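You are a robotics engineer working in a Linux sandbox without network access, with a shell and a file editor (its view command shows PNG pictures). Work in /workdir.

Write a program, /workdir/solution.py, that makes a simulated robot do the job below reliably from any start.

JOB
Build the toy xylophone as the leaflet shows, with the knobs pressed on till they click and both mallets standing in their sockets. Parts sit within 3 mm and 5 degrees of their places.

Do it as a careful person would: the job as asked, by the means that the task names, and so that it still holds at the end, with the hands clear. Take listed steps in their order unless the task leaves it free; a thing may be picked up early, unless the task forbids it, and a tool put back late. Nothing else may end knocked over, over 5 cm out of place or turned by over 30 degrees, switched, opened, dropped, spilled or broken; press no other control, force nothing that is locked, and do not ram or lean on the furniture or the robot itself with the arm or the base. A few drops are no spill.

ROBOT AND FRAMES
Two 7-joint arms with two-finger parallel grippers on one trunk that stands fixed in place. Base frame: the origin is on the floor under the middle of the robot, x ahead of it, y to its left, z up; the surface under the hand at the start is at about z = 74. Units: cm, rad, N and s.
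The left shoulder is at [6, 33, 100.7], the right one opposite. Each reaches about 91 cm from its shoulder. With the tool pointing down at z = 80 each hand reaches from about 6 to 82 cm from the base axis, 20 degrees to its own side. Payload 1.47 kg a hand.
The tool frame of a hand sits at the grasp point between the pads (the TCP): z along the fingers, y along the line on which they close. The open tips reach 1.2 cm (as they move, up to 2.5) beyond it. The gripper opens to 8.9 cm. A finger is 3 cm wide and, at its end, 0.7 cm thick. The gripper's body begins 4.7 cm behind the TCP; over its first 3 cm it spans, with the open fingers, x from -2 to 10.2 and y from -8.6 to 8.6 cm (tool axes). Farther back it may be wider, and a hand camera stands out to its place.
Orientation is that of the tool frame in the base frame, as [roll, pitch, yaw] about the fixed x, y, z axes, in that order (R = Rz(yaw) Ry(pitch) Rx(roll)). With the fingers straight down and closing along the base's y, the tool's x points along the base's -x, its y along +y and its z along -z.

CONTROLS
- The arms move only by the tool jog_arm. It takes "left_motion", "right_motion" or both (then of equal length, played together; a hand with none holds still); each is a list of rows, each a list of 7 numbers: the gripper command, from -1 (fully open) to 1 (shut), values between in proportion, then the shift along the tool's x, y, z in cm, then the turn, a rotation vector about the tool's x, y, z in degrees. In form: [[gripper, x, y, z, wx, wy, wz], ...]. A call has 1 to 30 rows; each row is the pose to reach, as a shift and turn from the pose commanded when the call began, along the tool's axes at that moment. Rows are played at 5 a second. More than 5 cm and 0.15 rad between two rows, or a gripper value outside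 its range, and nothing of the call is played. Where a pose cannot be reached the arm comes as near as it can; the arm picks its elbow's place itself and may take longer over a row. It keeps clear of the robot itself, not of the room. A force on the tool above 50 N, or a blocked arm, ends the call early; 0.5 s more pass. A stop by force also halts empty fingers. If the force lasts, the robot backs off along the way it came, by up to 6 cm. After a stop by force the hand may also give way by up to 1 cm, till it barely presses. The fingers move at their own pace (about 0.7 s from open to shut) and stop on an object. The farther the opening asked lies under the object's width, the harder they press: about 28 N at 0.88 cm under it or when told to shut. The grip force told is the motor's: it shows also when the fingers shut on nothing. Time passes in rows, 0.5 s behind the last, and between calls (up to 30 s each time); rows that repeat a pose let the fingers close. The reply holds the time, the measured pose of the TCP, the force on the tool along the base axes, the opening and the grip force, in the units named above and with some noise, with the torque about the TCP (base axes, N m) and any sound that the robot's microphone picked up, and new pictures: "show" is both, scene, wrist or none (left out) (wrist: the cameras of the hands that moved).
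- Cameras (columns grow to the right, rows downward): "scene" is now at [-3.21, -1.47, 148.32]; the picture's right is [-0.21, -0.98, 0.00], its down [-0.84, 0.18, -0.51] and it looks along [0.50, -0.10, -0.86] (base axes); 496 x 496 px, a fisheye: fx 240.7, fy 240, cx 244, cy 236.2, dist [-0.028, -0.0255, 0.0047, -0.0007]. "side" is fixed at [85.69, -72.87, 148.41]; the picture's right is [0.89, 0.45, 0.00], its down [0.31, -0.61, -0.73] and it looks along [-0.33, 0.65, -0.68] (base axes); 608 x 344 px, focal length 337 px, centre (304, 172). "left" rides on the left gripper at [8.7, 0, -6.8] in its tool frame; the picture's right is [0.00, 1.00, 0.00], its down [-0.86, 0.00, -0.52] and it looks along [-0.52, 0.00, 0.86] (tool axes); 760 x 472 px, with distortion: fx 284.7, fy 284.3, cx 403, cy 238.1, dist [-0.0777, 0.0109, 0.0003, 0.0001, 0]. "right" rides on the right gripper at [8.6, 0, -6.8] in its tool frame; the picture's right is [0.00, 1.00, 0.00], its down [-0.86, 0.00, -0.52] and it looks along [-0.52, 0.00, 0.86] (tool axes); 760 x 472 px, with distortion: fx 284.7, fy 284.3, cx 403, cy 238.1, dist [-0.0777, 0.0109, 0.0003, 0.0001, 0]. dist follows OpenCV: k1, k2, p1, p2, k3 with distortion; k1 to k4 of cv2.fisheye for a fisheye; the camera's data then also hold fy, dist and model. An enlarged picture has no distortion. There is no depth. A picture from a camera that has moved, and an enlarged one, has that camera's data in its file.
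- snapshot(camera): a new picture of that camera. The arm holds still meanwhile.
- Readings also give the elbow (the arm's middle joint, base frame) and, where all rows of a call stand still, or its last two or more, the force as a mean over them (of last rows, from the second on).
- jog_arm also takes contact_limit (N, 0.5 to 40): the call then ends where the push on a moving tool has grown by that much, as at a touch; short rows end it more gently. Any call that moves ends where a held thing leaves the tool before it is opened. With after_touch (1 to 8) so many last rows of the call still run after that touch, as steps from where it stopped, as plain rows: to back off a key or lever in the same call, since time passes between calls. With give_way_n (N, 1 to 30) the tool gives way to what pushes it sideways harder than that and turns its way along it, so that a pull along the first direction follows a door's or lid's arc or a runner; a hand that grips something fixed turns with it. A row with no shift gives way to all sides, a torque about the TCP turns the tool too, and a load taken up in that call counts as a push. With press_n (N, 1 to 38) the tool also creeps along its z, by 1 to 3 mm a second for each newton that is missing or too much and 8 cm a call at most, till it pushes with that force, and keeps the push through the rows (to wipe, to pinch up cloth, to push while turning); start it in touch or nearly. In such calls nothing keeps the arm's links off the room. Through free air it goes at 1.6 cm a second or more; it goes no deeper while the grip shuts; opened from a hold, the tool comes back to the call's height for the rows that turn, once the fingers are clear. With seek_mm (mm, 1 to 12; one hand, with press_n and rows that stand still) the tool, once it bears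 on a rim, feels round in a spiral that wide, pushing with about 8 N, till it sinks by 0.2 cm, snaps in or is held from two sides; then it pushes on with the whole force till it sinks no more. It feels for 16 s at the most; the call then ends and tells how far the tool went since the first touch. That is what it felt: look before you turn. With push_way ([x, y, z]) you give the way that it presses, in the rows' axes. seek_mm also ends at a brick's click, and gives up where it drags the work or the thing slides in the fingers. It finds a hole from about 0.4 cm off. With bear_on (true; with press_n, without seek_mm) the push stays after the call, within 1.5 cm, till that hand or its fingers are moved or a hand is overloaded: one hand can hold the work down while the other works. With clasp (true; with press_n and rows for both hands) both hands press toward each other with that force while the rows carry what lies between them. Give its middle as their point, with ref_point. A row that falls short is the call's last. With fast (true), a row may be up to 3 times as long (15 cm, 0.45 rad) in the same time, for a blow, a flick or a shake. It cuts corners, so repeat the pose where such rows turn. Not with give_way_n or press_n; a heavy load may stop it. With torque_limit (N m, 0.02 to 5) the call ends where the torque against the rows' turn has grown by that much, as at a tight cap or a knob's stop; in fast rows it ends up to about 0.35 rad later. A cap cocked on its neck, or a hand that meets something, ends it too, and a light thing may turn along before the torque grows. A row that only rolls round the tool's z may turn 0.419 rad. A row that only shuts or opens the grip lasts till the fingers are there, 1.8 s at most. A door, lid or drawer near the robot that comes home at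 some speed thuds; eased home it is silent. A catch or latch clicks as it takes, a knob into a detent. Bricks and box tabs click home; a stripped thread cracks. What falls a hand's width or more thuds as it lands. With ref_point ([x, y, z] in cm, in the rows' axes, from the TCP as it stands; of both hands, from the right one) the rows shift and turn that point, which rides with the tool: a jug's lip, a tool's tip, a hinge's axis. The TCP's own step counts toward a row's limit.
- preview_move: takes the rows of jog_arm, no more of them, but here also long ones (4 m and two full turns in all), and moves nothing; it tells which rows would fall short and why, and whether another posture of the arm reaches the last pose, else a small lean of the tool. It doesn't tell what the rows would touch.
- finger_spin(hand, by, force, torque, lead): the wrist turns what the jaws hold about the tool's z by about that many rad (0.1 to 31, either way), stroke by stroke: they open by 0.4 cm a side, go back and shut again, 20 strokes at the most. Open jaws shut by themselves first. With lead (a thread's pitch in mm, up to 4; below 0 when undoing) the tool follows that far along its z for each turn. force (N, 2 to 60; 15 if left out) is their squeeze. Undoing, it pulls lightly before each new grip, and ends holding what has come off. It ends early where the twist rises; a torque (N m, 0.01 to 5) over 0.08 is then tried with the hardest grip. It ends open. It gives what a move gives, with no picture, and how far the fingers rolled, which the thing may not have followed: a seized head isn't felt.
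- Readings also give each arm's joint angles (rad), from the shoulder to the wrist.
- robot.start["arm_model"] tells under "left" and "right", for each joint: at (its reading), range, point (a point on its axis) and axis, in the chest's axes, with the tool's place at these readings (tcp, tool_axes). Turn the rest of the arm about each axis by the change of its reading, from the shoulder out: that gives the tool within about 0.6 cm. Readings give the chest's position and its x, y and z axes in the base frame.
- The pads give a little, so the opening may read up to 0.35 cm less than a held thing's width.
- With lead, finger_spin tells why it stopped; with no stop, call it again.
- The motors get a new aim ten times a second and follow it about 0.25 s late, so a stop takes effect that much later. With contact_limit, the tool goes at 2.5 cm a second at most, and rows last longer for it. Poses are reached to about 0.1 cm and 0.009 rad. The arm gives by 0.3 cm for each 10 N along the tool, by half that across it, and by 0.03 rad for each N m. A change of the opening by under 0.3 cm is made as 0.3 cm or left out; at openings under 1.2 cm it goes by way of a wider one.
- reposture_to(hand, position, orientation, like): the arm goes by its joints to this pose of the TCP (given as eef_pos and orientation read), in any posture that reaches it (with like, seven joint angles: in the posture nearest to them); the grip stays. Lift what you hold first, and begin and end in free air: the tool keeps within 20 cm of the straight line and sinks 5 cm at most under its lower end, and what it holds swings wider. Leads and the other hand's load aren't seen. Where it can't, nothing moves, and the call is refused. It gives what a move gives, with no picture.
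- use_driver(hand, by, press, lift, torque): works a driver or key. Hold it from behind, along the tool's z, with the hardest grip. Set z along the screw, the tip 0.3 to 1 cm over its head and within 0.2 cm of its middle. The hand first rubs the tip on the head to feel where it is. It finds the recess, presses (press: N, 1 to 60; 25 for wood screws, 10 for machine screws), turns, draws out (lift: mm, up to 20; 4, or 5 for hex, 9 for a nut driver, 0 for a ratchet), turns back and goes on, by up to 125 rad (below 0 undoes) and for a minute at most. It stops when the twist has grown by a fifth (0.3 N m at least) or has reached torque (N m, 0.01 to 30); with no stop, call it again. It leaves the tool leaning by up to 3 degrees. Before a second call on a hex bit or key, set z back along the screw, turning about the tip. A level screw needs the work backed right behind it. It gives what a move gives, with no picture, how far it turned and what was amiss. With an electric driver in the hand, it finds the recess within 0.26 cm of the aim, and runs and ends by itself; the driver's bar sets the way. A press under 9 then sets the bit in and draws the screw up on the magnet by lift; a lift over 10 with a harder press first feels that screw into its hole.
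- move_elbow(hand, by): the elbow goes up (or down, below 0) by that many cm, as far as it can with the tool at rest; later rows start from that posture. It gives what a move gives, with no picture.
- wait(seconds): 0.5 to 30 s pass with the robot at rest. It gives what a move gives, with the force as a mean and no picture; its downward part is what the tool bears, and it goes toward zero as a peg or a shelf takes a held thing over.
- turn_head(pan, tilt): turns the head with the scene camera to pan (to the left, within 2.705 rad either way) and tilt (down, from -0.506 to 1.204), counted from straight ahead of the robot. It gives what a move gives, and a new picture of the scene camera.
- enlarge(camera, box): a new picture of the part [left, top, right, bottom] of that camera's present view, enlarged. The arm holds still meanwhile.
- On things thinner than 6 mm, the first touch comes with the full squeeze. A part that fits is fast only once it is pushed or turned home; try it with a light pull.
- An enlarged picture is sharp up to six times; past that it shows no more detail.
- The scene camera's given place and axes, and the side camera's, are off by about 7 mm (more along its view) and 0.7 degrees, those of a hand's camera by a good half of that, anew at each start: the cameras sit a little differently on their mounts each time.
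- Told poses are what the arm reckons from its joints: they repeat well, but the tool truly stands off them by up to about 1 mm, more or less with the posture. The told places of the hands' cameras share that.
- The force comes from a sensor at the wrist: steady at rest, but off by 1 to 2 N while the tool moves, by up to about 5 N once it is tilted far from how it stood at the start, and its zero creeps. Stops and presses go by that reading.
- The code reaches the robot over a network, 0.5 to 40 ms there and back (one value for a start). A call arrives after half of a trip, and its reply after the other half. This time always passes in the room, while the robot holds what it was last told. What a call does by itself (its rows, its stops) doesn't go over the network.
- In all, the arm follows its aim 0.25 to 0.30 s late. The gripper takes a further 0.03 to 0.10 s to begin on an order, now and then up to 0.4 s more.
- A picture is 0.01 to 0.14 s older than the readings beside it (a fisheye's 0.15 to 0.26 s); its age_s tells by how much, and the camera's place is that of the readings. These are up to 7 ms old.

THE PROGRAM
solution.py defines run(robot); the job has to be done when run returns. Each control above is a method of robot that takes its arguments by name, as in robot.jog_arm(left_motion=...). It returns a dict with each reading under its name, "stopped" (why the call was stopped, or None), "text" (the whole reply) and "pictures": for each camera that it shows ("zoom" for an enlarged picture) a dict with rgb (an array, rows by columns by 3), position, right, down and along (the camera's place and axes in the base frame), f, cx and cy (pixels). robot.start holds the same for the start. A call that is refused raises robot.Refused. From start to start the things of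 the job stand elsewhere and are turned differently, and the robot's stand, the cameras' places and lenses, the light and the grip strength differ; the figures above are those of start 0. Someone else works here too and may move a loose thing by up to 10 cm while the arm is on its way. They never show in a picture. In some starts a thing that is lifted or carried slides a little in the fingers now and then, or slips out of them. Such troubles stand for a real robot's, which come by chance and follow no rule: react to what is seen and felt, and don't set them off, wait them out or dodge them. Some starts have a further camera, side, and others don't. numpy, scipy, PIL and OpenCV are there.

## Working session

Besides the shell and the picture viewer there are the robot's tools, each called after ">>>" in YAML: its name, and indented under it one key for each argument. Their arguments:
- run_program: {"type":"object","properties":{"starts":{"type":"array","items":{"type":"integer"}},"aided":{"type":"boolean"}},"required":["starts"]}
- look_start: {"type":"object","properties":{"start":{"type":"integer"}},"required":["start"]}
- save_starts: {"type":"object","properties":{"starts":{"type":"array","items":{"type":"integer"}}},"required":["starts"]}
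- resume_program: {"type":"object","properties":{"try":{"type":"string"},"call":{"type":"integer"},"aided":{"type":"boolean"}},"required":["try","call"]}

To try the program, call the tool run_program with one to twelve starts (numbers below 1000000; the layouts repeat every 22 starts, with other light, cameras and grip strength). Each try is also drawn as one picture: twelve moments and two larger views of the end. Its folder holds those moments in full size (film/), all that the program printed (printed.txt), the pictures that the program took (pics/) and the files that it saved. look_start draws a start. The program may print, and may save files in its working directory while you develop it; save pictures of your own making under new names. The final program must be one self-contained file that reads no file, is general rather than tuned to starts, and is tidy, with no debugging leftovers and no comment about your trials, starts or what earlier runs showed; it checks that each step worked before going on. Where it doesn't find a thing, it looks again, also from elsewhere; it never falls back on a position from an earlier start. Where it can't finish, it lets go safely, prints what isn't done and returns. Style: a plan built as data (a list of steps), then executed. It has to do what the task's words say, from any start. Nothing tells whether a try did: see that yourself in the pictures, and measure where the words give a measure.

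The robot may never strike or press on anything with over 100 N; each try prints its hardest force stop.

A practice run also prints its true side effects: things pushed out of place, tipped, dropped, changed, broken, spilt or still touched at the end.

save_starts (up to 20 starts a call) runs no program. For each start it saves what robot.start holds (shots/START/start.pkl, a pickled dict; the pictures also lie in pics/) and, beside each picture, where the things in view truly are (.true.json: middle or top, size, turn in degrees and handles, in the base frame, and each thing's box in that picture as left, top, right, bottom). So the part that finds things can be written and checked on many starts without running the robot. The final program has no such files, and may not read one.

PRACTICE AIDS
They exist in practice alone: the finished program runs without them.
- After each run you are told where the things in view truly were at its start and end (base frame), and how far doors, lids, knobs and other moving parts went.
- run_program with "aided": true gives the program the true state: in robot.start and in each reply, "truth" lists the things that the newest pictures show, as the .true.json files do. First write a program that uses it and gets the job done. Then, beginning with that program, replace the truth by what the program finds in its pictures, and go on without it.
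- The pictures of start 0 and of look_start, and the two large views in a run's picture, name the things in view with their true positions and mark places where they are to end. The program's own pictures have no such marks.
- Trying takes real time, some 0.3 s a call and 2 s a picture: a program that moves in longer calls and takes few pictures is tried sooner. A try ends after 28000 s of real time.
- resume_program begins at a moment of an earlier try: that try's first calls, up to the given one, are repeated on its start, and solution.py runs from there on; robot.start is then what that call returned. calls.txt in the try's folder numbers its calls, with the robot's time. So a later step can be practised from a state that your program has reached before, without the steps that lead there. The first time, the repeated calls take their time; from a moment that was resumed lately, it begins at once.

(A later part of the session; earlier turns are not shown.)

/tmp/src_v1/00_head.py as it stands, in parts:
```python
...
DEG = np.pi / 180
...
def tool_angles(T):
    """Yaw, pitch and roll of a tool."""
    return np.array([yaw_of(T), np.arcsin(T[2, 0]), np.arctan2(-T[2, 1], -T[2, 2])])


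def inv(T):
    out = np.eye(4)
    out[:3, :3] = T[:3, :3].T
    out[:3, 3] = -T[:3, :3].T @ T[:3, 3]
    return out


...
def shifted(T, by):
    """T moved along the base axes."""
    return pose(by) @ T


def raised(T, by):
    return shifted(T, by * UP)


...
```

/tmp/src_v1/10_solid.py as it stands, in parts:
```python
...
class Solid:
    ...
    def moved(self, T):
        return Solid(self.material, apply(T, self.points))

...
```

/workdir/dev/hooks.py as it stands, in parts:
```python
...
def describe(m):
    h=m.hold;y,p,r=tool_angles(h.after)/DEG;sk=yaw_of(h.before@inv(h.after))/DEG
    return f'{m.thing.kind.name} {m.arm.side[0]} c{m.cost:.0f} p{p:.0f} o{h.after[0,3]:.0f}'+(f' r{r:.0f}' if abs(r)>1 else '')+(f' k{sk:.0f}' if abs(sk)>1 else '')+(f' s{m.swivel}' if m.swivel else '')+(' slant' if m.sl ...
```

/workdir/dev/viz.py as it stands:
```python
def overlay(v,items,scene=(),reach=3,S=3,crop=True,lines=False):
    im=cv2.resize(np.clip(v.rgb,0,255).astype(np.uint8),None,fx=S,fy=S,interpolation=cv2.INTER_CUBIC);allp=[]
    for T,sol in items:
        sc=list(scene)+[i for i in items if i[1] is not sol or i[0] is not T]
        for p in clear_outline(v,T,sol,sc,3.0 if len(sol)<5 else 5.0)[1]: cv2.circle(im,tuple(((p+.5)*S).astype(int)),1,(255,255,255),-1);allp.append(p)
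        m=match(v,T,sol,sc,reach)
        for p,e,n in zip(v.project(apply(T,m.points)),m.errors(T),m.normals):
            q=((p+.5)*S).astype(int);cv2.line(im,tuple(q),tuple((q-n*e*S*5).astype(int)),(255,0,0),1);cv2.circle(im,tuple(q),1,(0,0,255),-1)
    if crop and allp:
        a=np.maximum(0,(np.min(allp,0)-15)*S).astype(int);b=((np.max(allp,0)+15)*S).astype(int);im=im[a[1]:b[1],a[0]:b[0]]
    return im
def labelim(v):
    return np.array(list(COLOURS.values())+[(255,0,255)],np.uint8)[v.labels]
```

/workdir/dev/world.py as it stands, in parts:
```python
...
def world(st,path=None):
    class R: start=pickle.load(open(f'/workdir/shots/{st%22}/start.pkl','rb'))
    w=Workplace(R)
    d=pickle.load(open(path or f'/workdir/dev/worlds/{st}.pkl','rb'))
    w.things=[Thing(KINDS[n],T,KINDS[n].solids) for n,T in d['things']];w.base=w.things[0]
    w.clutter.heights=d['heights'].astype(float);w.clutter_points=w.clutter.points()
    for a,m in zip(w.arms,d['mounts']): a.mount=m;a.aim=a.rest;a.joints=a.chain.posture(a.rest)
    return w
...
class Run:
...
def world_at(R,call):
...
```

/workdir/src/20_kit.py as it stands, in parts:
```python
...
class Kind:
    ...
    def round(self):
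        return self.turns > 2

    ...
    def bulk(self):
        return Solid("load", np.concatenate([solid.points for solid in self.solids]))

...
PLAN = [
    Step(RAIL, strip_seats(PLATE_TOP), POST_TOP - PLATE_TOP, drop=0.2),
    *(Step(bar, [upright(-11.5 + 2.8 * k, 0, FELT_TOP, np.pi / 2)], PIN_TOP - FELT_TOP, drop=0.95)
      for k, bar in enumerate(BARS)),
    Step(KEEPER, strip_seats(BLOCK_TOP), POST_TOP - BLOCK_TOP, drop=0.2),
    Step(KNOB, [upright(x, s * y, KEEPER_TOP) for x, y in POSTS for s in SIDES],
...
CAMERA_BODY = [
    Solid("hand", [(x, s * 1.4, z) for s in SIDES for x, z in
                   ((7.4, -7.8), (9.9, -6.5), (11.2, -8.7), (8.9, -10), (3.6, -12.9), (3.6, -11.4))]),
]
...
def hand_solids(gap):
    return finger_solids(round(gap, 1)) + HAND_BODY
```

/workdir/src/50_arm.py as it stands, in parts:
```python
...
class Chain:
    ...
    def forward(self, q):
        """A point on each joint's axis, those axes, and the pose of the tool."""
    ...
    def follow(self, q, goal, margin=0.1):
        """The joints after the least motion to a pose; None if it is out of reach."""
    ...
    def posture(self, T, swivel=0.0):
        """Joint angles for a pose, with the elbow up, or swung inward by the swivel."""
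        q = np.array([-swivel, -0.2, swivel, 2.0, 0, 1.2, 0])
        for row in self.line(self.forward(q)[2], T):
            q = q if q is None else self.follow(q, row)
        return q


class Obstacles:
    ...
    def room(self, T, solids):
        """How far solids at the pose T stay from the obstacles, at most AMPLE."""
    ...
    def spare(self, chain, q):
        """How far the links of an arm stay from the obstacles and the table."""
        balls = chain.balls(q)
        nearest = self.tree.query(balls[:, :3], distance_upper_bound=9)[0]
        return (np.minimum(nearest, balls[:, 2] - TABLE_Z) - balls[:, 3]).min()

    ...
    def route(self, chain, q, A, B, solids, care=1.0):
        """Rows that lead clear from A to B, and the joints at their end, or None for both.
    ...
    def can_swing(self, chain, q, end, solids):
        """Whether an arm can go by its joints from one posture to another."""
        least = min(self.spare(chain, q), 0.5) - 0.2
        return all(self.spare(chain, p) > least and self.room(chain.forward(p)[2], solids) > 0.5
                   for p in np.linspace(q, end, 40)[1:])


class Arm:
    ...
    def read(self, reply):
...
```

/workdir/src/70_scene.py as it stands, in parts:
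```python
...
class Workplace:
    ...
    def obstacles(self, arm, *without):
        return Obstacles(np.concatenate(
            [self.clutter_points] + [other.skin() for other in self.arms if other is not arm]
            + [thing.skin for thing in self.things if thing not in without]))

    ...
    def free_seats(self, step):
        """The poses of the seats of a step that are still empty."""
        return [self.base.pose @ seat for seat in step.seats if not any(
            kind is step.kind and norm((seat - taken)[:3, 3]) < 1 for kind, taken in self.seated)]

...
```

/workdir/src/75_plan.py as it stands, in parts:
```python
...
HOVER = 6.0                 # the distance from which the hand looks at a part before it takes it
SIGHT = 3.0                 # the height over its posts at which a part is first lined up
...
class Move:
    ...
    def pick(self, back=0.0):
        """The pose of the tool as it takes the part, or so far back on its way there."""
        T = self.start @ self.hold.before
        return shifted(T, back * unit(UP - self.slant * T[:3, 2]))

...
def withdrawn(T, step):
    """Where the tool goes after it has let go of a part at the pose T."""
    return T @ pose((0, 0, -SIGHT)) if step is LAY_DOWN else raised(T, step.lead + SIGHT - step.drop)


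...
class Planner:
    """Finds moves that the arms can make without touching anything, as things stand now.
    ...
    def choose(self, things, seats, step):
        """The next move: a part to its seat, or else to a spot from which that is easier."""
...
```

```bash
cd /workdir && for s in 23 29 38; do echo == $s; awk '/MOVE mallet/{f=1} f' runs/014_start$s/log.txt | grep -vE "  base |misfit|gap " | cut -c1-190 | head -44; done
```

```text
== 23
[1968|c941|s283] MOVE mallet r c2 p10 o-0 72,-40 >57,-19
[1975|c944|s284]  at pick 0.89 [ 0.18 -0.07 -0.    0.16  0.   -0.27] [0.27 0.1 ]
[1982|c949|s285]  held 0.93 [-0.03 -0.08  0.01  0.24  0.23  0.03] true [ 0.07 -0.01  0.04] t0
[1982|c949|s285] DROP mallet 3 12 [ 69.71 -37.23  98.9 ]
[1988|c953|s285] TROUBLE dropped on purpose
[2034|c977|s295] stock ['mallet'] base 0.89 []
[2034|c977|s295]  leads 0.90@[ 77. -37.  75.] 0.08@[ 53. -18.  83.] 0.06@[ 52. -61.  76.] 0.04@[ 57. -18.  83.] 0.04@[86.  8. 82.] 0.02@[ 85. -21.  82.] -0.08@[82. -1. 76.] -1.53@[84. -4. 75
[2062|c987|s299]  study [ 76.6  -36.74  74.76] merit 0.89 [ 76.68 -36.8   74.76] tilt 86.51 yaw 3.54 tidy False true [76.9, -36.8, 74.7] t87 y93.0
[2062|c987|s299] MOVE mallet r c2 p10 o-0 77,-41 >57,-18
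[2072|c990|s300]  at pick 0.9 [ 0.26 -0.02 -0.01  0.09  0.01 -0.04] [0.27 0.09]
[2080|c995|s301]  held 0.9 [ 0.01 -0.08 -0.08  0.05  0.11  0.03] true [ 0.12 -0.11  0.  ] t0
[2084|c997|s302]  held 0.9 [ 0.02 -0.09 -0.05  0.06 -0.33  0.01] true [ 0.09  0.04 -0.05] t0
[2086|c999|s303]  held 0.88 [ 0.01 -0.08 -0.06  0.07 -0.34  0.03] true [ 0.11  0.04 -0.04] t1
[2091|c1001|s303]  lower 0.0 [-0.1  0.5  0. ]
[2094|c1004|s304]  seated 0.9 0.48 0.08
[2103|c1009|s305]  tap -0.04 -0.04
[2109|c1012|s305] MOVE mallet r c3 p75 o-2 r-180 69,-37 LAY >40,-25
[2117|c1015|s306]  at pick 0.82 [ 0.08 -0.04 -0.01 -0.02  0.3   0.12] [0.08 0.03]
[2182|c1047|s316] stock ['mallet'] base 0.91 []
[2182|c1047|s316]  leads 0.12@[ 83. -17.  81.] 0.09@[ 83. -16.  84.] 0.08@[84. -6. 82.] 0.03@[ 54. -62.  82.] 0.02@[86.  8. 82.] 0.02@[ 53. -18.  83.] 0.01@[ 52. -62.  76.] 0.00@[ 38. -13.  
[2182|c1047|s316] TROUBLE no mallet was found within reach
[2231|c1069|s326] stock [] base 0.89 [('mallet', array([51.3,  7.1]))]
[2231|c1069|s326]  leads 0.94@[ 40. -18.  75.] 0.24@[51.  7. 82.] 0.09@[ 53. -18.  83.] 0.06@[ 52. -61.  76.] 0.05@[84. -8. 82.] 0.04@[86.  8. 82.] 0.03@[ 86. -20.  75.] -1.53@[84. -4. 75.]
[2231|c1069|s326]   care 0.6
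[2256|c1076|s329]  study [ 40.03 -17.92  74.76] merit 0.98 [ 40.02 -18.06  74.76] tilt 86.51 yaw 90.26 tidy False true [40.2, -17.9, 74.7] t87 y179.0
[2256|c1076|s329] MOVE mallet l c3 p-45 o2 s0.35 40,-26 >53,-18
[2267|c1080|s330]  at pick 0.97 [ 0.18  0.23 -0.02 -1.06  0.01  0.27] [0.02 0.03]
[2274|c1085|s331]  held 0.97 [ 0.04  0.04 -0.08  0.34  0.69 -0.03] true [ 0.08  0.07 -0.14] t87
[2280|c1087|s332]  held 0.9 [ 0.08  0.04 -0.09  0.33  0.78 -0.03] true [ 0.09  0.21 -0.03] t0
[2283|c1089|s333]  held 0.88 [ 0.08  0.03 -0.07  0.39 -0.19 -0.01] true [ 0.13  0.16 -0.01] t0
[2285|c1091|s334]  held 0.85 [ 0.04  0.04 -0.07  0.36 -0.02 -0.02] true [ 0.15  0.14 -0.03] t1
[2289|c1093|s334]  lower 0.0 [ 0.1  0.  -0.2]
[2293|c1096|s335]  seated 0.92 0.31 0.03
== 29
[1003|c480|s130] MOVE mallet r c2 p0 o-0 71,-43 >54,-21
[1004|c481|s130]   ! right  ['stops so far: 2'] [0.4 0.5 0. ]
[1008|c482|s130]   ! right  ['stops so far: 2'] [0.4 0.5 0.2]
[1009|c483|s130]   ! right  ['stops so far: 2'] [ 0.3  0.6 -0.1]
[1009|c483|s131]  at pick 0.91 [-0.   -0.02 -0.01 -0.04 -0.   -0.16] [0.24 0.15]
[1010|c484|s131]   ! right  ['stops so far: 2'] [0.3 0.3 0.1]
[1013|c485|s131]   ! right  ['stops so far: 2'] [0.2 0.3 0. ]
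[1014|c486|s131]   ! right  ['stops so far: 2'] [0.2 0.3 0. ]
[1016|c487|s131]   ! right  ['stops so far: 2'] [0.5 0.2 0. ]
[1017|c488|s131]   ! right  ['stops so far: 2'] [ 0.5  0.1 -0.2]
[1017|c488|s132]  held 0.96 [-0.1  -0.05  0.02  0.91  0.22 -0.02] true [-0.07  0.24  0.13] t1
[1020|c489|s132]   ! right  ['stops so far: 2'] [0.3 0.3 0. ]
[1021|c490|s132]   ! right  ['stops so far: 2'] [0.4 0.2 0. ]
[1021|c490|s133]  held 0.89 [-0.11 -0.05 -0.01  0.86 -0.23  0.  ] true [-0.12  0.2   0.13] t0
[1022|c491|s133]   ! right  ['stops so far: 2'] [0.3 0.2 0. ]
[1023|c492|s133]   ! right  ['stops so far: 2'] [0.2 0.3 0. ]
[1023|c492|s134]  held 0.92 [-0.12 -0.05 -0.01  0.89 -0.26 -0.03] true [-0.16  0.13  0.18] t1
[1024|c493|s134]   ! right  ['stops so far: 2'] [ 0.1  0.1 -0.1]
[1028|c494|s134]   ! right  ['stops so far: 2'] [ 0.3  0.3 -0.2]
[1028|c494|s134]  lower 0.0 [ 0.2  0.2 -0.1]
[1029|c495|s134]   ! right  ['stops so far: 2'] [ 0.3  0.4 -0.3]
[1030|c496|s134]   ! right  ['stops so far: 2'] [ 0.3  0.2 -0.1]
[1031|c497|s134]   ! right  ['stops so far: 2'] [ 0.6  0.2 -0.1]
[1031|c497|s135]  seated 0.87 0.46 0.25
[1033|c498|s135]   ! right  ['stops so far: 2'] [0.6 0.1 0. ]
[1034|c499|s135]   ! right  ['stops so far: 2'] [ 0.2  0.4 -0.1]
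[1035|c500|s135]   ! right  ['stops so far: 2'] [ 0.3  0.3 -0.1]
[1036|c501|s136]   ! right  ['stops so far: 2'] [0.3 0.3 0.2]
[1040|c502|s136]   ! right  ['stops so far: 2'] [0.2 0.2 0.8]
[1040|c502|s136]  tap 0.05 0.05
[1042|c503|s136]   ! right  ['stops so far: 2'] [ 0.3  0.2 -0.2]
[1045|c504|s136]   ! right  ['stops so far: 2'] [ 0.2  0.3 -0.2]
[1046|c505|s136]   ! right  ['stops so far: 2'] [ 0.2  0.5 -0.4]
[1046|c505|s136] MOVE mallet r c2 p10 o-0 77,-43 >50,-20
[1048|c506|s136]   ! right  ['stops so far: 2'] [ 0.2  0.4 -0.3]
[1052|c507|s136]   ! right  ['stops so far: 2'] [0.3 0.9 0.2]
[1053|c508|s136]   ! right  ['stops so far: 2'] [0.1 0.8 0.1]
[1053|c508|s137]  at pick 0.9 [ 0.03 -0.2  -0.    0.43  0.02 -0.62] [0.27 0.1 ]
[1054|c509|s137]   ! right  ['stops so far: 2'] [0.6 1.  0.1]
[1056|c510|s137]   ! right  ['stops so far: 2'] [ 0.6  0.8 -0.1]
[1058|c511|s137]   ! right  ['stops so far: 2'] [ 0.5  0.7 -0.3]
[1059|c512|s137]   ! right  ['stops so far: 2'] [ 0.4  0.7 -0.6]
[1060|c513|s137]   ! right  ['stops so far: 2'] [ 0.3  0.7 -0.4]
[1060|c513|s138]  held 0.93 [-0.01 -0.06  0.01  0.45 -0.2   0.  ] true [0.11 0.13 0.17] t1
== 38
[1153|c550|s156] MOVE mallet r c1 p0 o-0 70,-40 >58,-17
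[1159|c553|s157]  at pick 0.89 [ 0.11  0.09 -0.    0.11 -0.07 -0.4 ] [0.25 0.12]
[1167|c558|s158]  held 0.89 [-0.02 -0.11 -0.02 -0.09 -0.36 -0.02] true [ 0.12 -0.02  0.09] t0
[1171|c560|s159]  held 0.9 [-0.03 -0.11 -0.04 -0.17 -0.61  0.01] true [ 0.15 -0.02  0.03] t0
[1173|c562|s160]  held 0.88 [-0.03 -0.11 -0.03 -0.14 -0.63 -0.01] true [ 0.07 -0.07  0.03] t0
[1175|c564|s161]  held 0.89 [-0.02 -0.11 -0.03 -0.18 -0.53 -0.  ] true [ 0.1  -0.05 -0.01] t0
[1180|c566|s161]  lower 0.0 [ 0.1 -0.1  0.2]
[1183|c569|s162]  seated 0.89 0.37 0.26
[1188|c571|s162] MOVE mallet r c2 p10 o-0 75,-40 >54,-17
[1194|c574|s163]  at pick 0.89 [ 0.11  0.09 -0.01 -0.02 -0.03  0.37] [0.27 0.1 ]
[1201|c579|s164]  held 0.8 [-0.05 -0.1  -0.05  0.74 -0.17 -0.03] true [0.16 0.05 0.08] t0
[1206|c581|s165]  held 0.92 [-0.02 -0.1  -0.02  0.8  -0.03 -0.  ] true [ 0.09 -0.04  0.09] t1
[1209|c583|s166]  held 0.91 [-0.02 -0.1  -0.02  0.81 -0.26 -0.  ] true [0.08 0.03 0.05] t1
[1214|c585|s166]  lower 0.0 [ 0.   0.1 -0.1]
[1217|c588|s167]  seated 0.93 0.65 0.25
[1226|c593|s168]  tap 0.02 0.02
```

```bash
cd /workdir && cut -c1-220 runs/014_start22/log.txt | tail -32; cat dev/load.py dev/tplan.py
```

```text
[315|c146|s48]  held 0.82 [ 0.13 -0.03  0.01 -0.02  0.05  0.  ] true [ 0.1  -0.01  0.  ] t0
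[315|c146|s48]    misfit 0.14 height 4.52
[317|c148|s49]   base 0.87 [-0.   -0.01  0.02]
[317|c148|s49]  held 0.72 [ 0.13 -0.03  0.04 -0.   -0.11 -0.  ] true [ 0.12 -0.02  0.04] t0
[317|c148|s49]    misfit 0.06 height 2.3
[320|c150|s49]  lower 0.0 [0.1 0.1 0.2]
[323|c153|s50]   base 0.82 [0.01 0.01 0.  ]
[323|c153|s50]  seated 0.86 0.02 0.03
[329|c155|s50] MOVE yellow bar l c8 p39 o-1 r-13 k-12 87,27 LAY >65,12
[340|c158|s51]  at pick 0.87 [ 0.02 -0.06 -0.01  0.01  0.01 -0.09] [0.01 0.02]
[345|c161|s51]  gap 2.48 [ 0.1 -0.4 -0.8]
[360|c167|s51]   swing left [ 2.58 -1.08 -2.23  1.49 -0.08  0.93 -1.41]
[360|c167|s51] TROUBLE the left arm finds no clear way
[360|c167|s51]   swing left [ 2.58 -1.08 -2.23  1.49 -0.08  0.93 -1.41]
[360|c167|s51] TROUBLE the left arm finds no clear way
[360|c167|s51]   swing left [ 2.58 -1.08 -2.23  1.49 -0.08  0.93 -1.41]
[360|c167|s51] TROUBLE the left arm finds no clear way
[360|c167|s51]   swing left [ 2.58 -1.08 -2.23  1.49 -0.08  0.93 -1.41]
[360|c167|s51] TROUBLE the left arm finds no clear way
[360|c167|s51]   swing left [ 2.58 -1.08 -2.23  1.49 -0.08  0.93 -1.41]
[360|c167|s51] TROUBLE the left arm finds no clear way
[360|c167|s51]   swing left [ 2.58 -1.08 -2.23  1.49 -0.08  0.93 -1.41]
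[360|c167|s51] TROUBLE the left arm finds no clear way
[360|c167|s51]   swing left [ 2.58 -1.08 -2.23  1.49 -0.08  0.93 -1.41]
[360|c167|s51] TROUBLE the left arm finds no clear way
[360|c167|s51]   swing left [ 2.58 -1.08 -2.23  1.49 -0.08  0.93 -1.41]
[360|c167|s51] TROUBLE the left arm finds no clear way
[360|c167|s51]   swing left [ 2.58 -1.08 -2.23  1.49 -0.08  0.93 -1.41]
[360|c167|s51] TROUBLE the left arm finds no clear way
[360|c167|s51]   swing left [ 2.58 -1.08 -2.23  1.49 -0.08  0.93 -1.41]
[360|c167|s51] TROUBLE the left arm finds no clear way
[360|c167|s51]   swing left [ 2.58 -1.08 -2.23  1.49 -0.08  0.93 -1.41]
import pickle,sys,glob,time,json
sys.path.insert(0,'/workdir/dev');from mont import mont
OFFLINE=1
exec(compile(''.join(open(f).read() for f in sorted(glob.glob('/workdir/src/*.py'))+['/workdir/dev/hooks.py']),'solution','exec'))
np.set_printoptions(precision=2,suppress=True,linewidth=200)
exec(open('/workdir/dev/world.py').read())
log=lambda *a:None
def describe2(m):
    h=m.hold;y,p,r=tool_angles(h.after)/DEG;sk=yaw_of(h.before@inv(h.after))/DEG
    return f'{m.thing.kind.name[:4]} {m.arm.side[0]} c{m.cost:.0f} p{p:.0f} o{h.after[0,3]:.0f}'+(f' r{r:.0f}' if abs(r)>1 else '')+(f' k{sk:.0f}' if abs(sk)>1 else '')+(f' s{m.swivel}' if m.swivel else '')+(f' >{m.goal[0,3]:.0f},{m.goal[1,3]:.0f}' if m.step is LAY_DOWN else '')
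for st in map(int,sys.argv[1:]):
    w=world(st);out=[];t0=time.time();w.base.solids=list(w.base.solids)
    for step in PLAN:
        seats=list(step.seats);n=0
        while seats:
            things=[t for t in w.things if t.kind is step.kind];t1=time.time();n+=1
            m=Planner(w).choose(things,[w.base.pose@s for s in seats],step) if n<10 else None;t1=time.time()-t1
            if m is None: out.append(f'**{step.kind.name[:4]} NONE {t1:.0f}s');th=max(things,key=lambda t:t.place[0]);k=0
            else:
                th=m.thing;k=int(np.argmin([norm((w.base.pose@s)[:3,3]-m.goal[:3,3]) for s in seats]))
                if m.cost>7 or m.step is LAY_DOWN or t1>5: out.append(describe2(m)+(f' {t1:.0f}s' if t1>5 else ''))
                if m.step is LAY_DOWN: th.pose=m.goal;th.fetched=True;continue
            w.things.remove(th);s=seats.pop(k);w.base.solids+=[x.moved(s) for x in step.kind.solids]
    print(st,f'{time.time()-t0:.0f}s',' | '.join(out),flush=True)
```

```bash
cd /workdir && cat > /tmp/s.py <<'EOF'
exec(open('/workdir/dev/world.py').read())
log=lambda *a:None
R=Run('014_start22');w=world_at(R,155)
step=PLAN[3];things=[t for t in w.things if t.kind is step.kind]
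m=Planner(w).choose(things,w.free_seats(step),step);print(describe(m))
arm=m.arm;ch=arm.chain
print(R.shots[51]['q'], ch.limits.T)
hold=m.hold;wide=hand_solids(m.opening)+CAMERA_BODY;narrow=hand_solids(hold.width+.7)+CAMERA_BODY;load=[m.thing.kind.bulk.moved(inv(hold.after))]
b,a=w.obstacles(arm),w.obstacles(arm,m.thing)
q=ch.posture(arm.rest,m.swivel);hover=m.pick(HOVER);place=m.place;above=raised(place,SIGHT-.1);away=withdrawn(place,m.step)
def show(name,rows,q):
    print(name)
    for T in rows:
        q=ch.follow(q,T);p,ax,_=ch.forward(q);J=np.r_[np.cross(ax,T[:3,3]-p).T/100,ax.T]
        print('  ',T[:3,3].round(0),q,round(np.linalg.svd(J)[1][-1],3), round(np.hypot(q[1],np.cos(q[2])),2))
    return q
rows,_=b.route(ch,q,arm.rest,hover,wide);q=show('to hover',rows,q)
rows,_=a.route(ch,q,hover,above,narrow+load);q=show('carry',rows,q)
q=ch.follow(q,away)
rows,_=a.route(ch,q,away,arm.rest,narrow);q=show('home',rows,q)
EOF
python3 /tmp/s.py
```

```text
yellow bar l c8 p39 o-1 r-13 k-12 87,27 LAY >65,12
[ 0.28  1.16 -0.22  0.86 -0.53  0.72  1.5 ] [[-3.05 -2.02 -3.05 -0.05 -3.05 -1.66 -3.05]
 [ 3.05  2.06  3.05  3.16  3.05  3.11  3.05]]
to hover
   [ 41.  33. 110.] [ 0.   -0.43  0.    2.07  0.    1.5  -0.  ] 0.185 1.09
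   [ 41.  33. 110.] [ 0.   -0.43  0.    2.07  0.    1.5  -0.  ] 0.185 1.09
   [ 44.  33. 108.] [-0.01 -0.37  0.01  2.08  0.02  1.37  0.07] 0.186 1.06
   [ 48.  32. 107.] [-0.02 -0.3   0.03  2.09  0.03  1.25  0.14] 0.185 1.04
   [ 51.  32. 105.] [-0.02 -0.23  0.04  2.09  0.02  1.13  0.22] 0.185 1.02
   [ 54.  31. 103.] [-0.03 -0.15  0.06  2.08  0.01  1.01  0.31] 0.184 1.01
   [ 57.  31. 102.] [-0.03 -0.07  0.08  2.05 -0.02  0.9   0.41] 0.181 1.0
   [ 61.  30. 100.] [-0.03  0.03  0.09  2.02 -0.08  0.79  0.53] 0.179 1.0
   [64. 30. 98.] [-0.01  0.13  0.1   1.97 -0.16  0.7   0.67] 0.175 1.0
   [67. 29. 96.] [ 0.02  0.23  0.08  1.9  -0.26  0.64  0.82] 0.17 1.02
   [70. 29. 95.] [ 0.06  0.34  0.05  1.81 -0.36  0.59  0.98] 0.162 1.06
   [74. 28. 93.] [ 0.12  0.46 -0.01  1.7  -0.45  0.57  1.12] 0.151 1.1
   [77. 28. 91.] [ 0.18  0.59 -0.06  1.56 -0.51  0.57  1.25] 0.138 1.16
   [80. 27. 90.] [ 0.23  0.73 -0.12  1.4  -0.55  0.59  1.36] 0.121 1.23
   [83. 27. 88.] [ 0.26  0.89 -0.16  1.19 -0.55  0.65  1.43] 0.099 1.33
   [87. 26. 86.] [ 0.27  1.11 -0.19  0.87 -0.54  0.76  1.47] 0.061 1.48
   [87. 26. 86.] [ 0.27  1.11 -0.19  0.87 -0.54  0.76  1.47] 0.061 1.48
   [87. 26. 83.] [ 0.28  1.16 -0.21  0.86 -0.54  0.73  1.5 ] 0.061 1.52
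   [87. 26. 83.] [ 0.28  1.16 -0.21  0.86 -0.54  0.73  1.5 ] 0.061 1.52
carry
   [87. 27. 87.] [ 0.28  1.09 -0.2   0.89 -0.54  0.76  1.47] 0.064 1.47
   [86. 27. 90.] [ 0.28  1.04 -0.19  0.9  -0.53  0.8   1.44] 0.065 1.43
   [86. 27. 93.] [ 0.27  0.99 -0.18  0.88 -0.52  0.85  1.4 ] 0.063 1.4
   [86. 27. 97.] [ 0.27  0.97 -0.16  0.84 -0.5   0.91  1.36] 0.058 1.38
   [ 86.  27. 100.] [ 0.27  0.95 -0.15  0.77 -0.49  0.98  1.32] 0.049 1.37
   [ 85.  27. 103.] [ 0.26  0.97 -0.15  0.65 -0.46  1.07  1.26] 0.034 1.38
   [ 85.  27. 103.] [ 0.26  0.97 -0.15  0.65 -0.46  1.07  1.26] 0.034 1.38
   [ 82.  26. 103.] [ 0.29  0.66 -0.13  1.18 -0.53  0.82  1.28] 0.099 1.19
   [ 78.  24. 103.] [ 0.28  0.47 -0.11  1.47 -0.57  0.67  1.24] 0.129 1.1
   [ 74.  23. 103.] [ 0.27  0.33 -0.08  1.7  -0.59  0.55  1.18] 0.146 1.05
   [ 70.  22. 103.] [ 0.25  0.2  -0.04  1.88 -0.57  0.44  1.08] 0.151 1.02
   [ 67.  21. 103.] [ 0.22  0.08 -0.01  2.05 -0.5   0.35  0.94] 0.138 1.0
   [ 63.  19. 103.] [ 0.21 -0.04  0.02  2.2  -0.37  0.28  0.74] 0.121 1.0
   [ 59.  18. 103.] [ 0.26 -0.15  0.01  2.34 -0.18  0.24  0.49] 0.12 1.01
   [ 55.  17. 103.] [ 0.35 -0.26 -0.04  2.45 -0.01  0.24  0.27] 0.135 1.03
   [ 52.  16. 103.] [ 0.46 -0.37 -0.1   2.54  0.09  0.26  0.1 ] 0.15 1.06
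   [ 48.  14. 103.] [ 0.56 -0.49 -0.15  2.63  0.14  0.3  -0.02] 0.158 1.1
   [ 44.  13. 103.] [ 0.64 -0.61 -0.19  2.7   0.16  0.35 -0.11] 0.159 1.16
   [ 44.  13. 103.] [ 0.64 -0.61 -0.19  2.7   0.16  0.35 -0.11] 0.159 1.16
   [ 47.  13. 103.] [ 0.81 -0.52 -0.4   2.6   0.23  0.38 -0.36] 0.141 1.06
   [ 49.  13. 103.] [ 0.99 -0.44 -0.62  2.47  0.33  0.46 -0.61] 0.124 0.93
   [ 52.  13. 103.] [ 1.16 -0.35 -0.83  2.33  0.44  0.58 -0.85] 0.106 0.76
   [ 55.  13. 103.] [ 1.35 -0.2  -1.08  2.15  0.61  0.76 -1.11] 0.074 0.51
   [ 57.  13. 103.] [ 1.38  0.22 -1.34  1.93  1.02  1.17 -1.46] 0.064 0.32
   [ 60.  13. 103.] [ 1.06  0.43 -1.16  1.71  1.13  1.43 -1.59] 0.108 0.58
   [ 63.  13. 103.] [ 0.83  0.59 -1.04  1.47  1.18  1.62 -1.66] 0.113 0.77
   [ 65.  13. 103.] [ 0.61  0.75 -0.94  1.17  1.24  1.79 -1.69] 0.094 0.95
   [ 65.  13. 103.] [ 0.61  0.75 -0.94  1.17  1.24  1.79 -1.69] 0.094 0.95
   [65. 13. 99.] [ 0.64  0.77 -0.93  1.25  1.24  1.73 -1.76] 0.104 0.97
   [65. 13. 96.] [ 0.65  0.8  -0.92  1.32  1.26  1.68 -1.82] 0.113 1.0
   [65. 13. 92.] [ 0.66  0.84 -0.91  1.36  1.28  1.63 -1.88] 0.12 1.04
   [65. 13. 88.] [ 0.66  0.88 -0.88  1.4   1.31  1.58 -1.93] 0.125 1.09
   [65. 13. 84.] [ 0.65  0.94 -0.86  1.41  1.34  1.54 -1.97] 0.129 1.14
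   [65. 13. 80.] [ 0.64  1.   -0.82  1.41  1.38  1.51 -2.02] 0.131 1.21
   [65. 13. 80.] [ 0.64  1.   -0.82  1.41  1.38  1.51 -2.02] 0.131 1.21
home
   [66. 14. 83.] [ 0.61  0.97 -0.85  1.4   1.35  1.55 -2.01] 0.128 1.17
   [66. 14. 83.] [ 0.61  0.97 -0.85  1.4   1.35  1.55 -2.01] 0.128 1.17
   [64. 16. 84.] [ 0.71  0.87 -0.91  1.56  1.33  1.48 -1.97] 0.141 1.06
   [63. 17. 86.] [ 0.81  0.78 -0.98  1.69  1.3   1.41 -1.92] 0.146 0.96
   [61. 18. 87.] [ 0.92  0.7  -1.06  1.81  1.26  1.34 -1.85] 0.146 0.85
   [60. 19. 89.] [ 1.03  0.62 -1.15  1.9   1.21  1.26 -1.76] 0.138 0.74
   [59. 20. 91.] [ 1.17  0.55 -1.26  1.99  1.15  1.19 -1.66] 0.123 0.63
   [57. 21. 92.] [ 1.32  0.49 -1.39  2.06  1.08  1.13 -1.54] 0.104 0.52
   [56. 22. 94.] [ 1.49  0.46 -1.56  2.11  1.    1.1  -1.42] 0.09 0.46
   [54. 23. 95.] [ 1.66  0.47 -1.73  2.16  0.95  1.1  -1.3 ] 0.094 0.5
   [53. 24. 97.] [ 1.77  0.54 -1.87  2.18  0.92  1.15 -1.21] 0.111 0.62
   [51. 25. 99.] [ 1.83  0.61 -1.98  2.19  0.89  1.22 -1.12] 0.128 0.73
   [ 50.  26. 100.] [ 1.86  0.68 -2.05  2.19  0.86  1.29 -1.03] 0.142 0.82
   [ 48.  28. 102.] [ 1.87  0.73 -2.12  2.19  0.82  1.36 -0.95] 0.152 0.9
   [ 47.  29. 104.] [ 1.87  0.78 -2.17  2.17  0.78  1.43 -0.87] 0.16 0.96
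   [ 45.  30. 105.] [ 1.86  0.81 -2.21  2.14  0.73  1.51 -0.8 ] 0.165 1.01
   [ 44.  31. 107.] [ 1.84  0.83 -2.25  2.11  0.68  1.58 -0.73] 0.168 1.04
   [ 42.  32. 108.] [ 1.82  0.84 -2.29  2.07  0.64  1.65 -0.67] 0.169 1.06
   [ 41.  33. 110.] [ 1.79  0.84 -2.31  2.03  0.59  1.73 -0.61] 0.168 1.08
   [ 41.  33. 110.] [ 1.79  0.84 -2.31  2.03  0.59  1.73 -0.61] 0.168 1.08
   [ 41.  33. 110.] [ 1.79  0.84 -2.31  2.03  0.59  1.73 -0.61] 0.168 1.08
   [ 41.  33. 110.] [ 1.79  0.84 -2.31  2.03  0.59  1.73 -0.61] 0.168 1.08
```

```bash
cd /workdir && cat > /tmp/s.py <<'EOF'
exec(open('/workdir/dev/world.py').read())
log=lambda *a:None
R=Run('014_start22');w=world_at(R,155)
arm=w.arms[0];ch=arm.chain;q=np.array([2.58,-1.08,-2.23,1.49,-0.08,0.93,-1.41]);T=ch.forward(q)[2];print(T[:3,3],tool_angles(T)/DEG)
o=w.obstacles(arm);solids=hand_solids(3.1)+CAMERA_BODY
print('spare',o.spare(ch,q),'room',o.room(T,solids))
p=q
for k in range(10):
    T=shifted(T,(-1,0,3));p=ch.follow(p,T,0.02)
    if p is None: print('none');break
    print(T[:3,3],p,o.spare(ch,p),o.room(T,solids),o.can_swing(ch,p,ch.posture(arm.rest),solids))
rest=ch.posture(arm.rest)
for a,b in ((q,rest),(q,np.r_[q[0],0,q[2],rest[3:]]),(np.r_[q[0],0,q[2],rest[3:]],rest)):
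    print('--',o.can_swing(ch,a,b,solids))
    for p in np.linspace(a,b,8): T=ch.forward(p)[2];print(T[:3,3].round(0),round(o.spare(ch,p),1),round(o.room(T,solids),1))
EOF
python3 /tmp/s.py; sed -n 160,170p runs/014_start22/calls.txt
```

```text
[66.08 14.95 79.42] [-81.41  39.47 -12.39]
spare -0.9927569569770389 room 1.5
[65.08 14.95 82.42] [ 2.54 -1.01 -2.19  1.55 -0.06  0.94 -1.39] -1.3350359916354542 1.5 False
[64.08 14.95 85.42] [ 2.49 -0.94 -2.15  1.6  -0.03  0.96 -1.37] -1.6079579414450316 1.5 False
[63.08 14.95 88.42] [ 2.45 -0.88 -2.11  1.64 -0.01  0.99 -1.35] -1.7566198321583832 1.5 False
[62.08 14.95 91.42] [ 2.4  -0.81 -2.06  1.67  0.02  1.02 -1.34] -1.7920708413719035 1.5 False
[61.08 14.95 94.42] [ 2.36 -0.75 -2.01  1.68  0.06  1.06 -1.32] -1.725290079202562 1.5 False
[60.08 14.95 97.42] [ 2.31 -0.7  -1.96  1.69  0.09  1.1  -1.31] -1.5910877701582935 1.5 False
[ 59.08  14.95 100.42] [ 2.26 -0.64 -1.91  1.69  0.13  1.15 -1.29] -1.383584960095916 1.5 False
[ 58.08  14.95 103.42] [ 2.21 -0.59 -1.86  1.68  0.16  1.2  -1.28] -1.1073233386847825 1.5 False
[ 57.08  14.95 106.42] [ 2.16 -0.54 -1.81  1.66  0.19  1.25 -1.26] -0.7588637229366153 1.5 False
[ 56.08  14.95 109.42] [ 2.12 -0.5  -1.76  1.63  0.23  1.31 -1.24] -0.37848658290682113 1.5 False
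-- False
[66. 15. 79.] -1.0 1.5
[67. 23. 94.] -4.7 1.5
[ 64.  30. 108.] -4.1 1.5
[ 57.  34. 117.] -4.7 1.5
[ 51.  35. 122.] -5.7 1.5
[ 46.  33. 121.] -3.2 1.5
[ 43.  32. 117.] 3.8 1.5
[ 41.  33. 110.] 28.7 1.5
-- True
[66. 15. 79.] -1.0 1.5
[63. 15. 83.] 0.3 1.5
[59. 15. 86.] 2.0 1.5
[56. 15. 89.] 27.9 1.5
[52. 16. 91.] 28.6 1.5
[48. 17. 92.] 29.1 1.5
[44. 19. 94.] 29.4 1.5
[40. 21. 95.] 29.5 1.5
-- True
[40. 21. 95.] 29.5 1.5
[40. 22. 94.] 29.5 1.5
[40. 23. 95.] 29.4 1.5
[41. 25. 97.] 29.3 1.5
[ 42.  27. 100.] 29.2 1.5
[ 42.  29. 104.] 29.1 1.5
[ 42.  31. 107.] 28.9 1.5
[ 41.  33. 110.] 28.7 1.5
160 343.8 s jog_arm
161 345.1 s jog_arm
162 346.6 s jog_arm
163 353.9 s jog_arm
164 355.6 s jog_arm
165 357.8 s jog_arm
166 358.9 s jog_arm
167 359.9 s jog_arm
```

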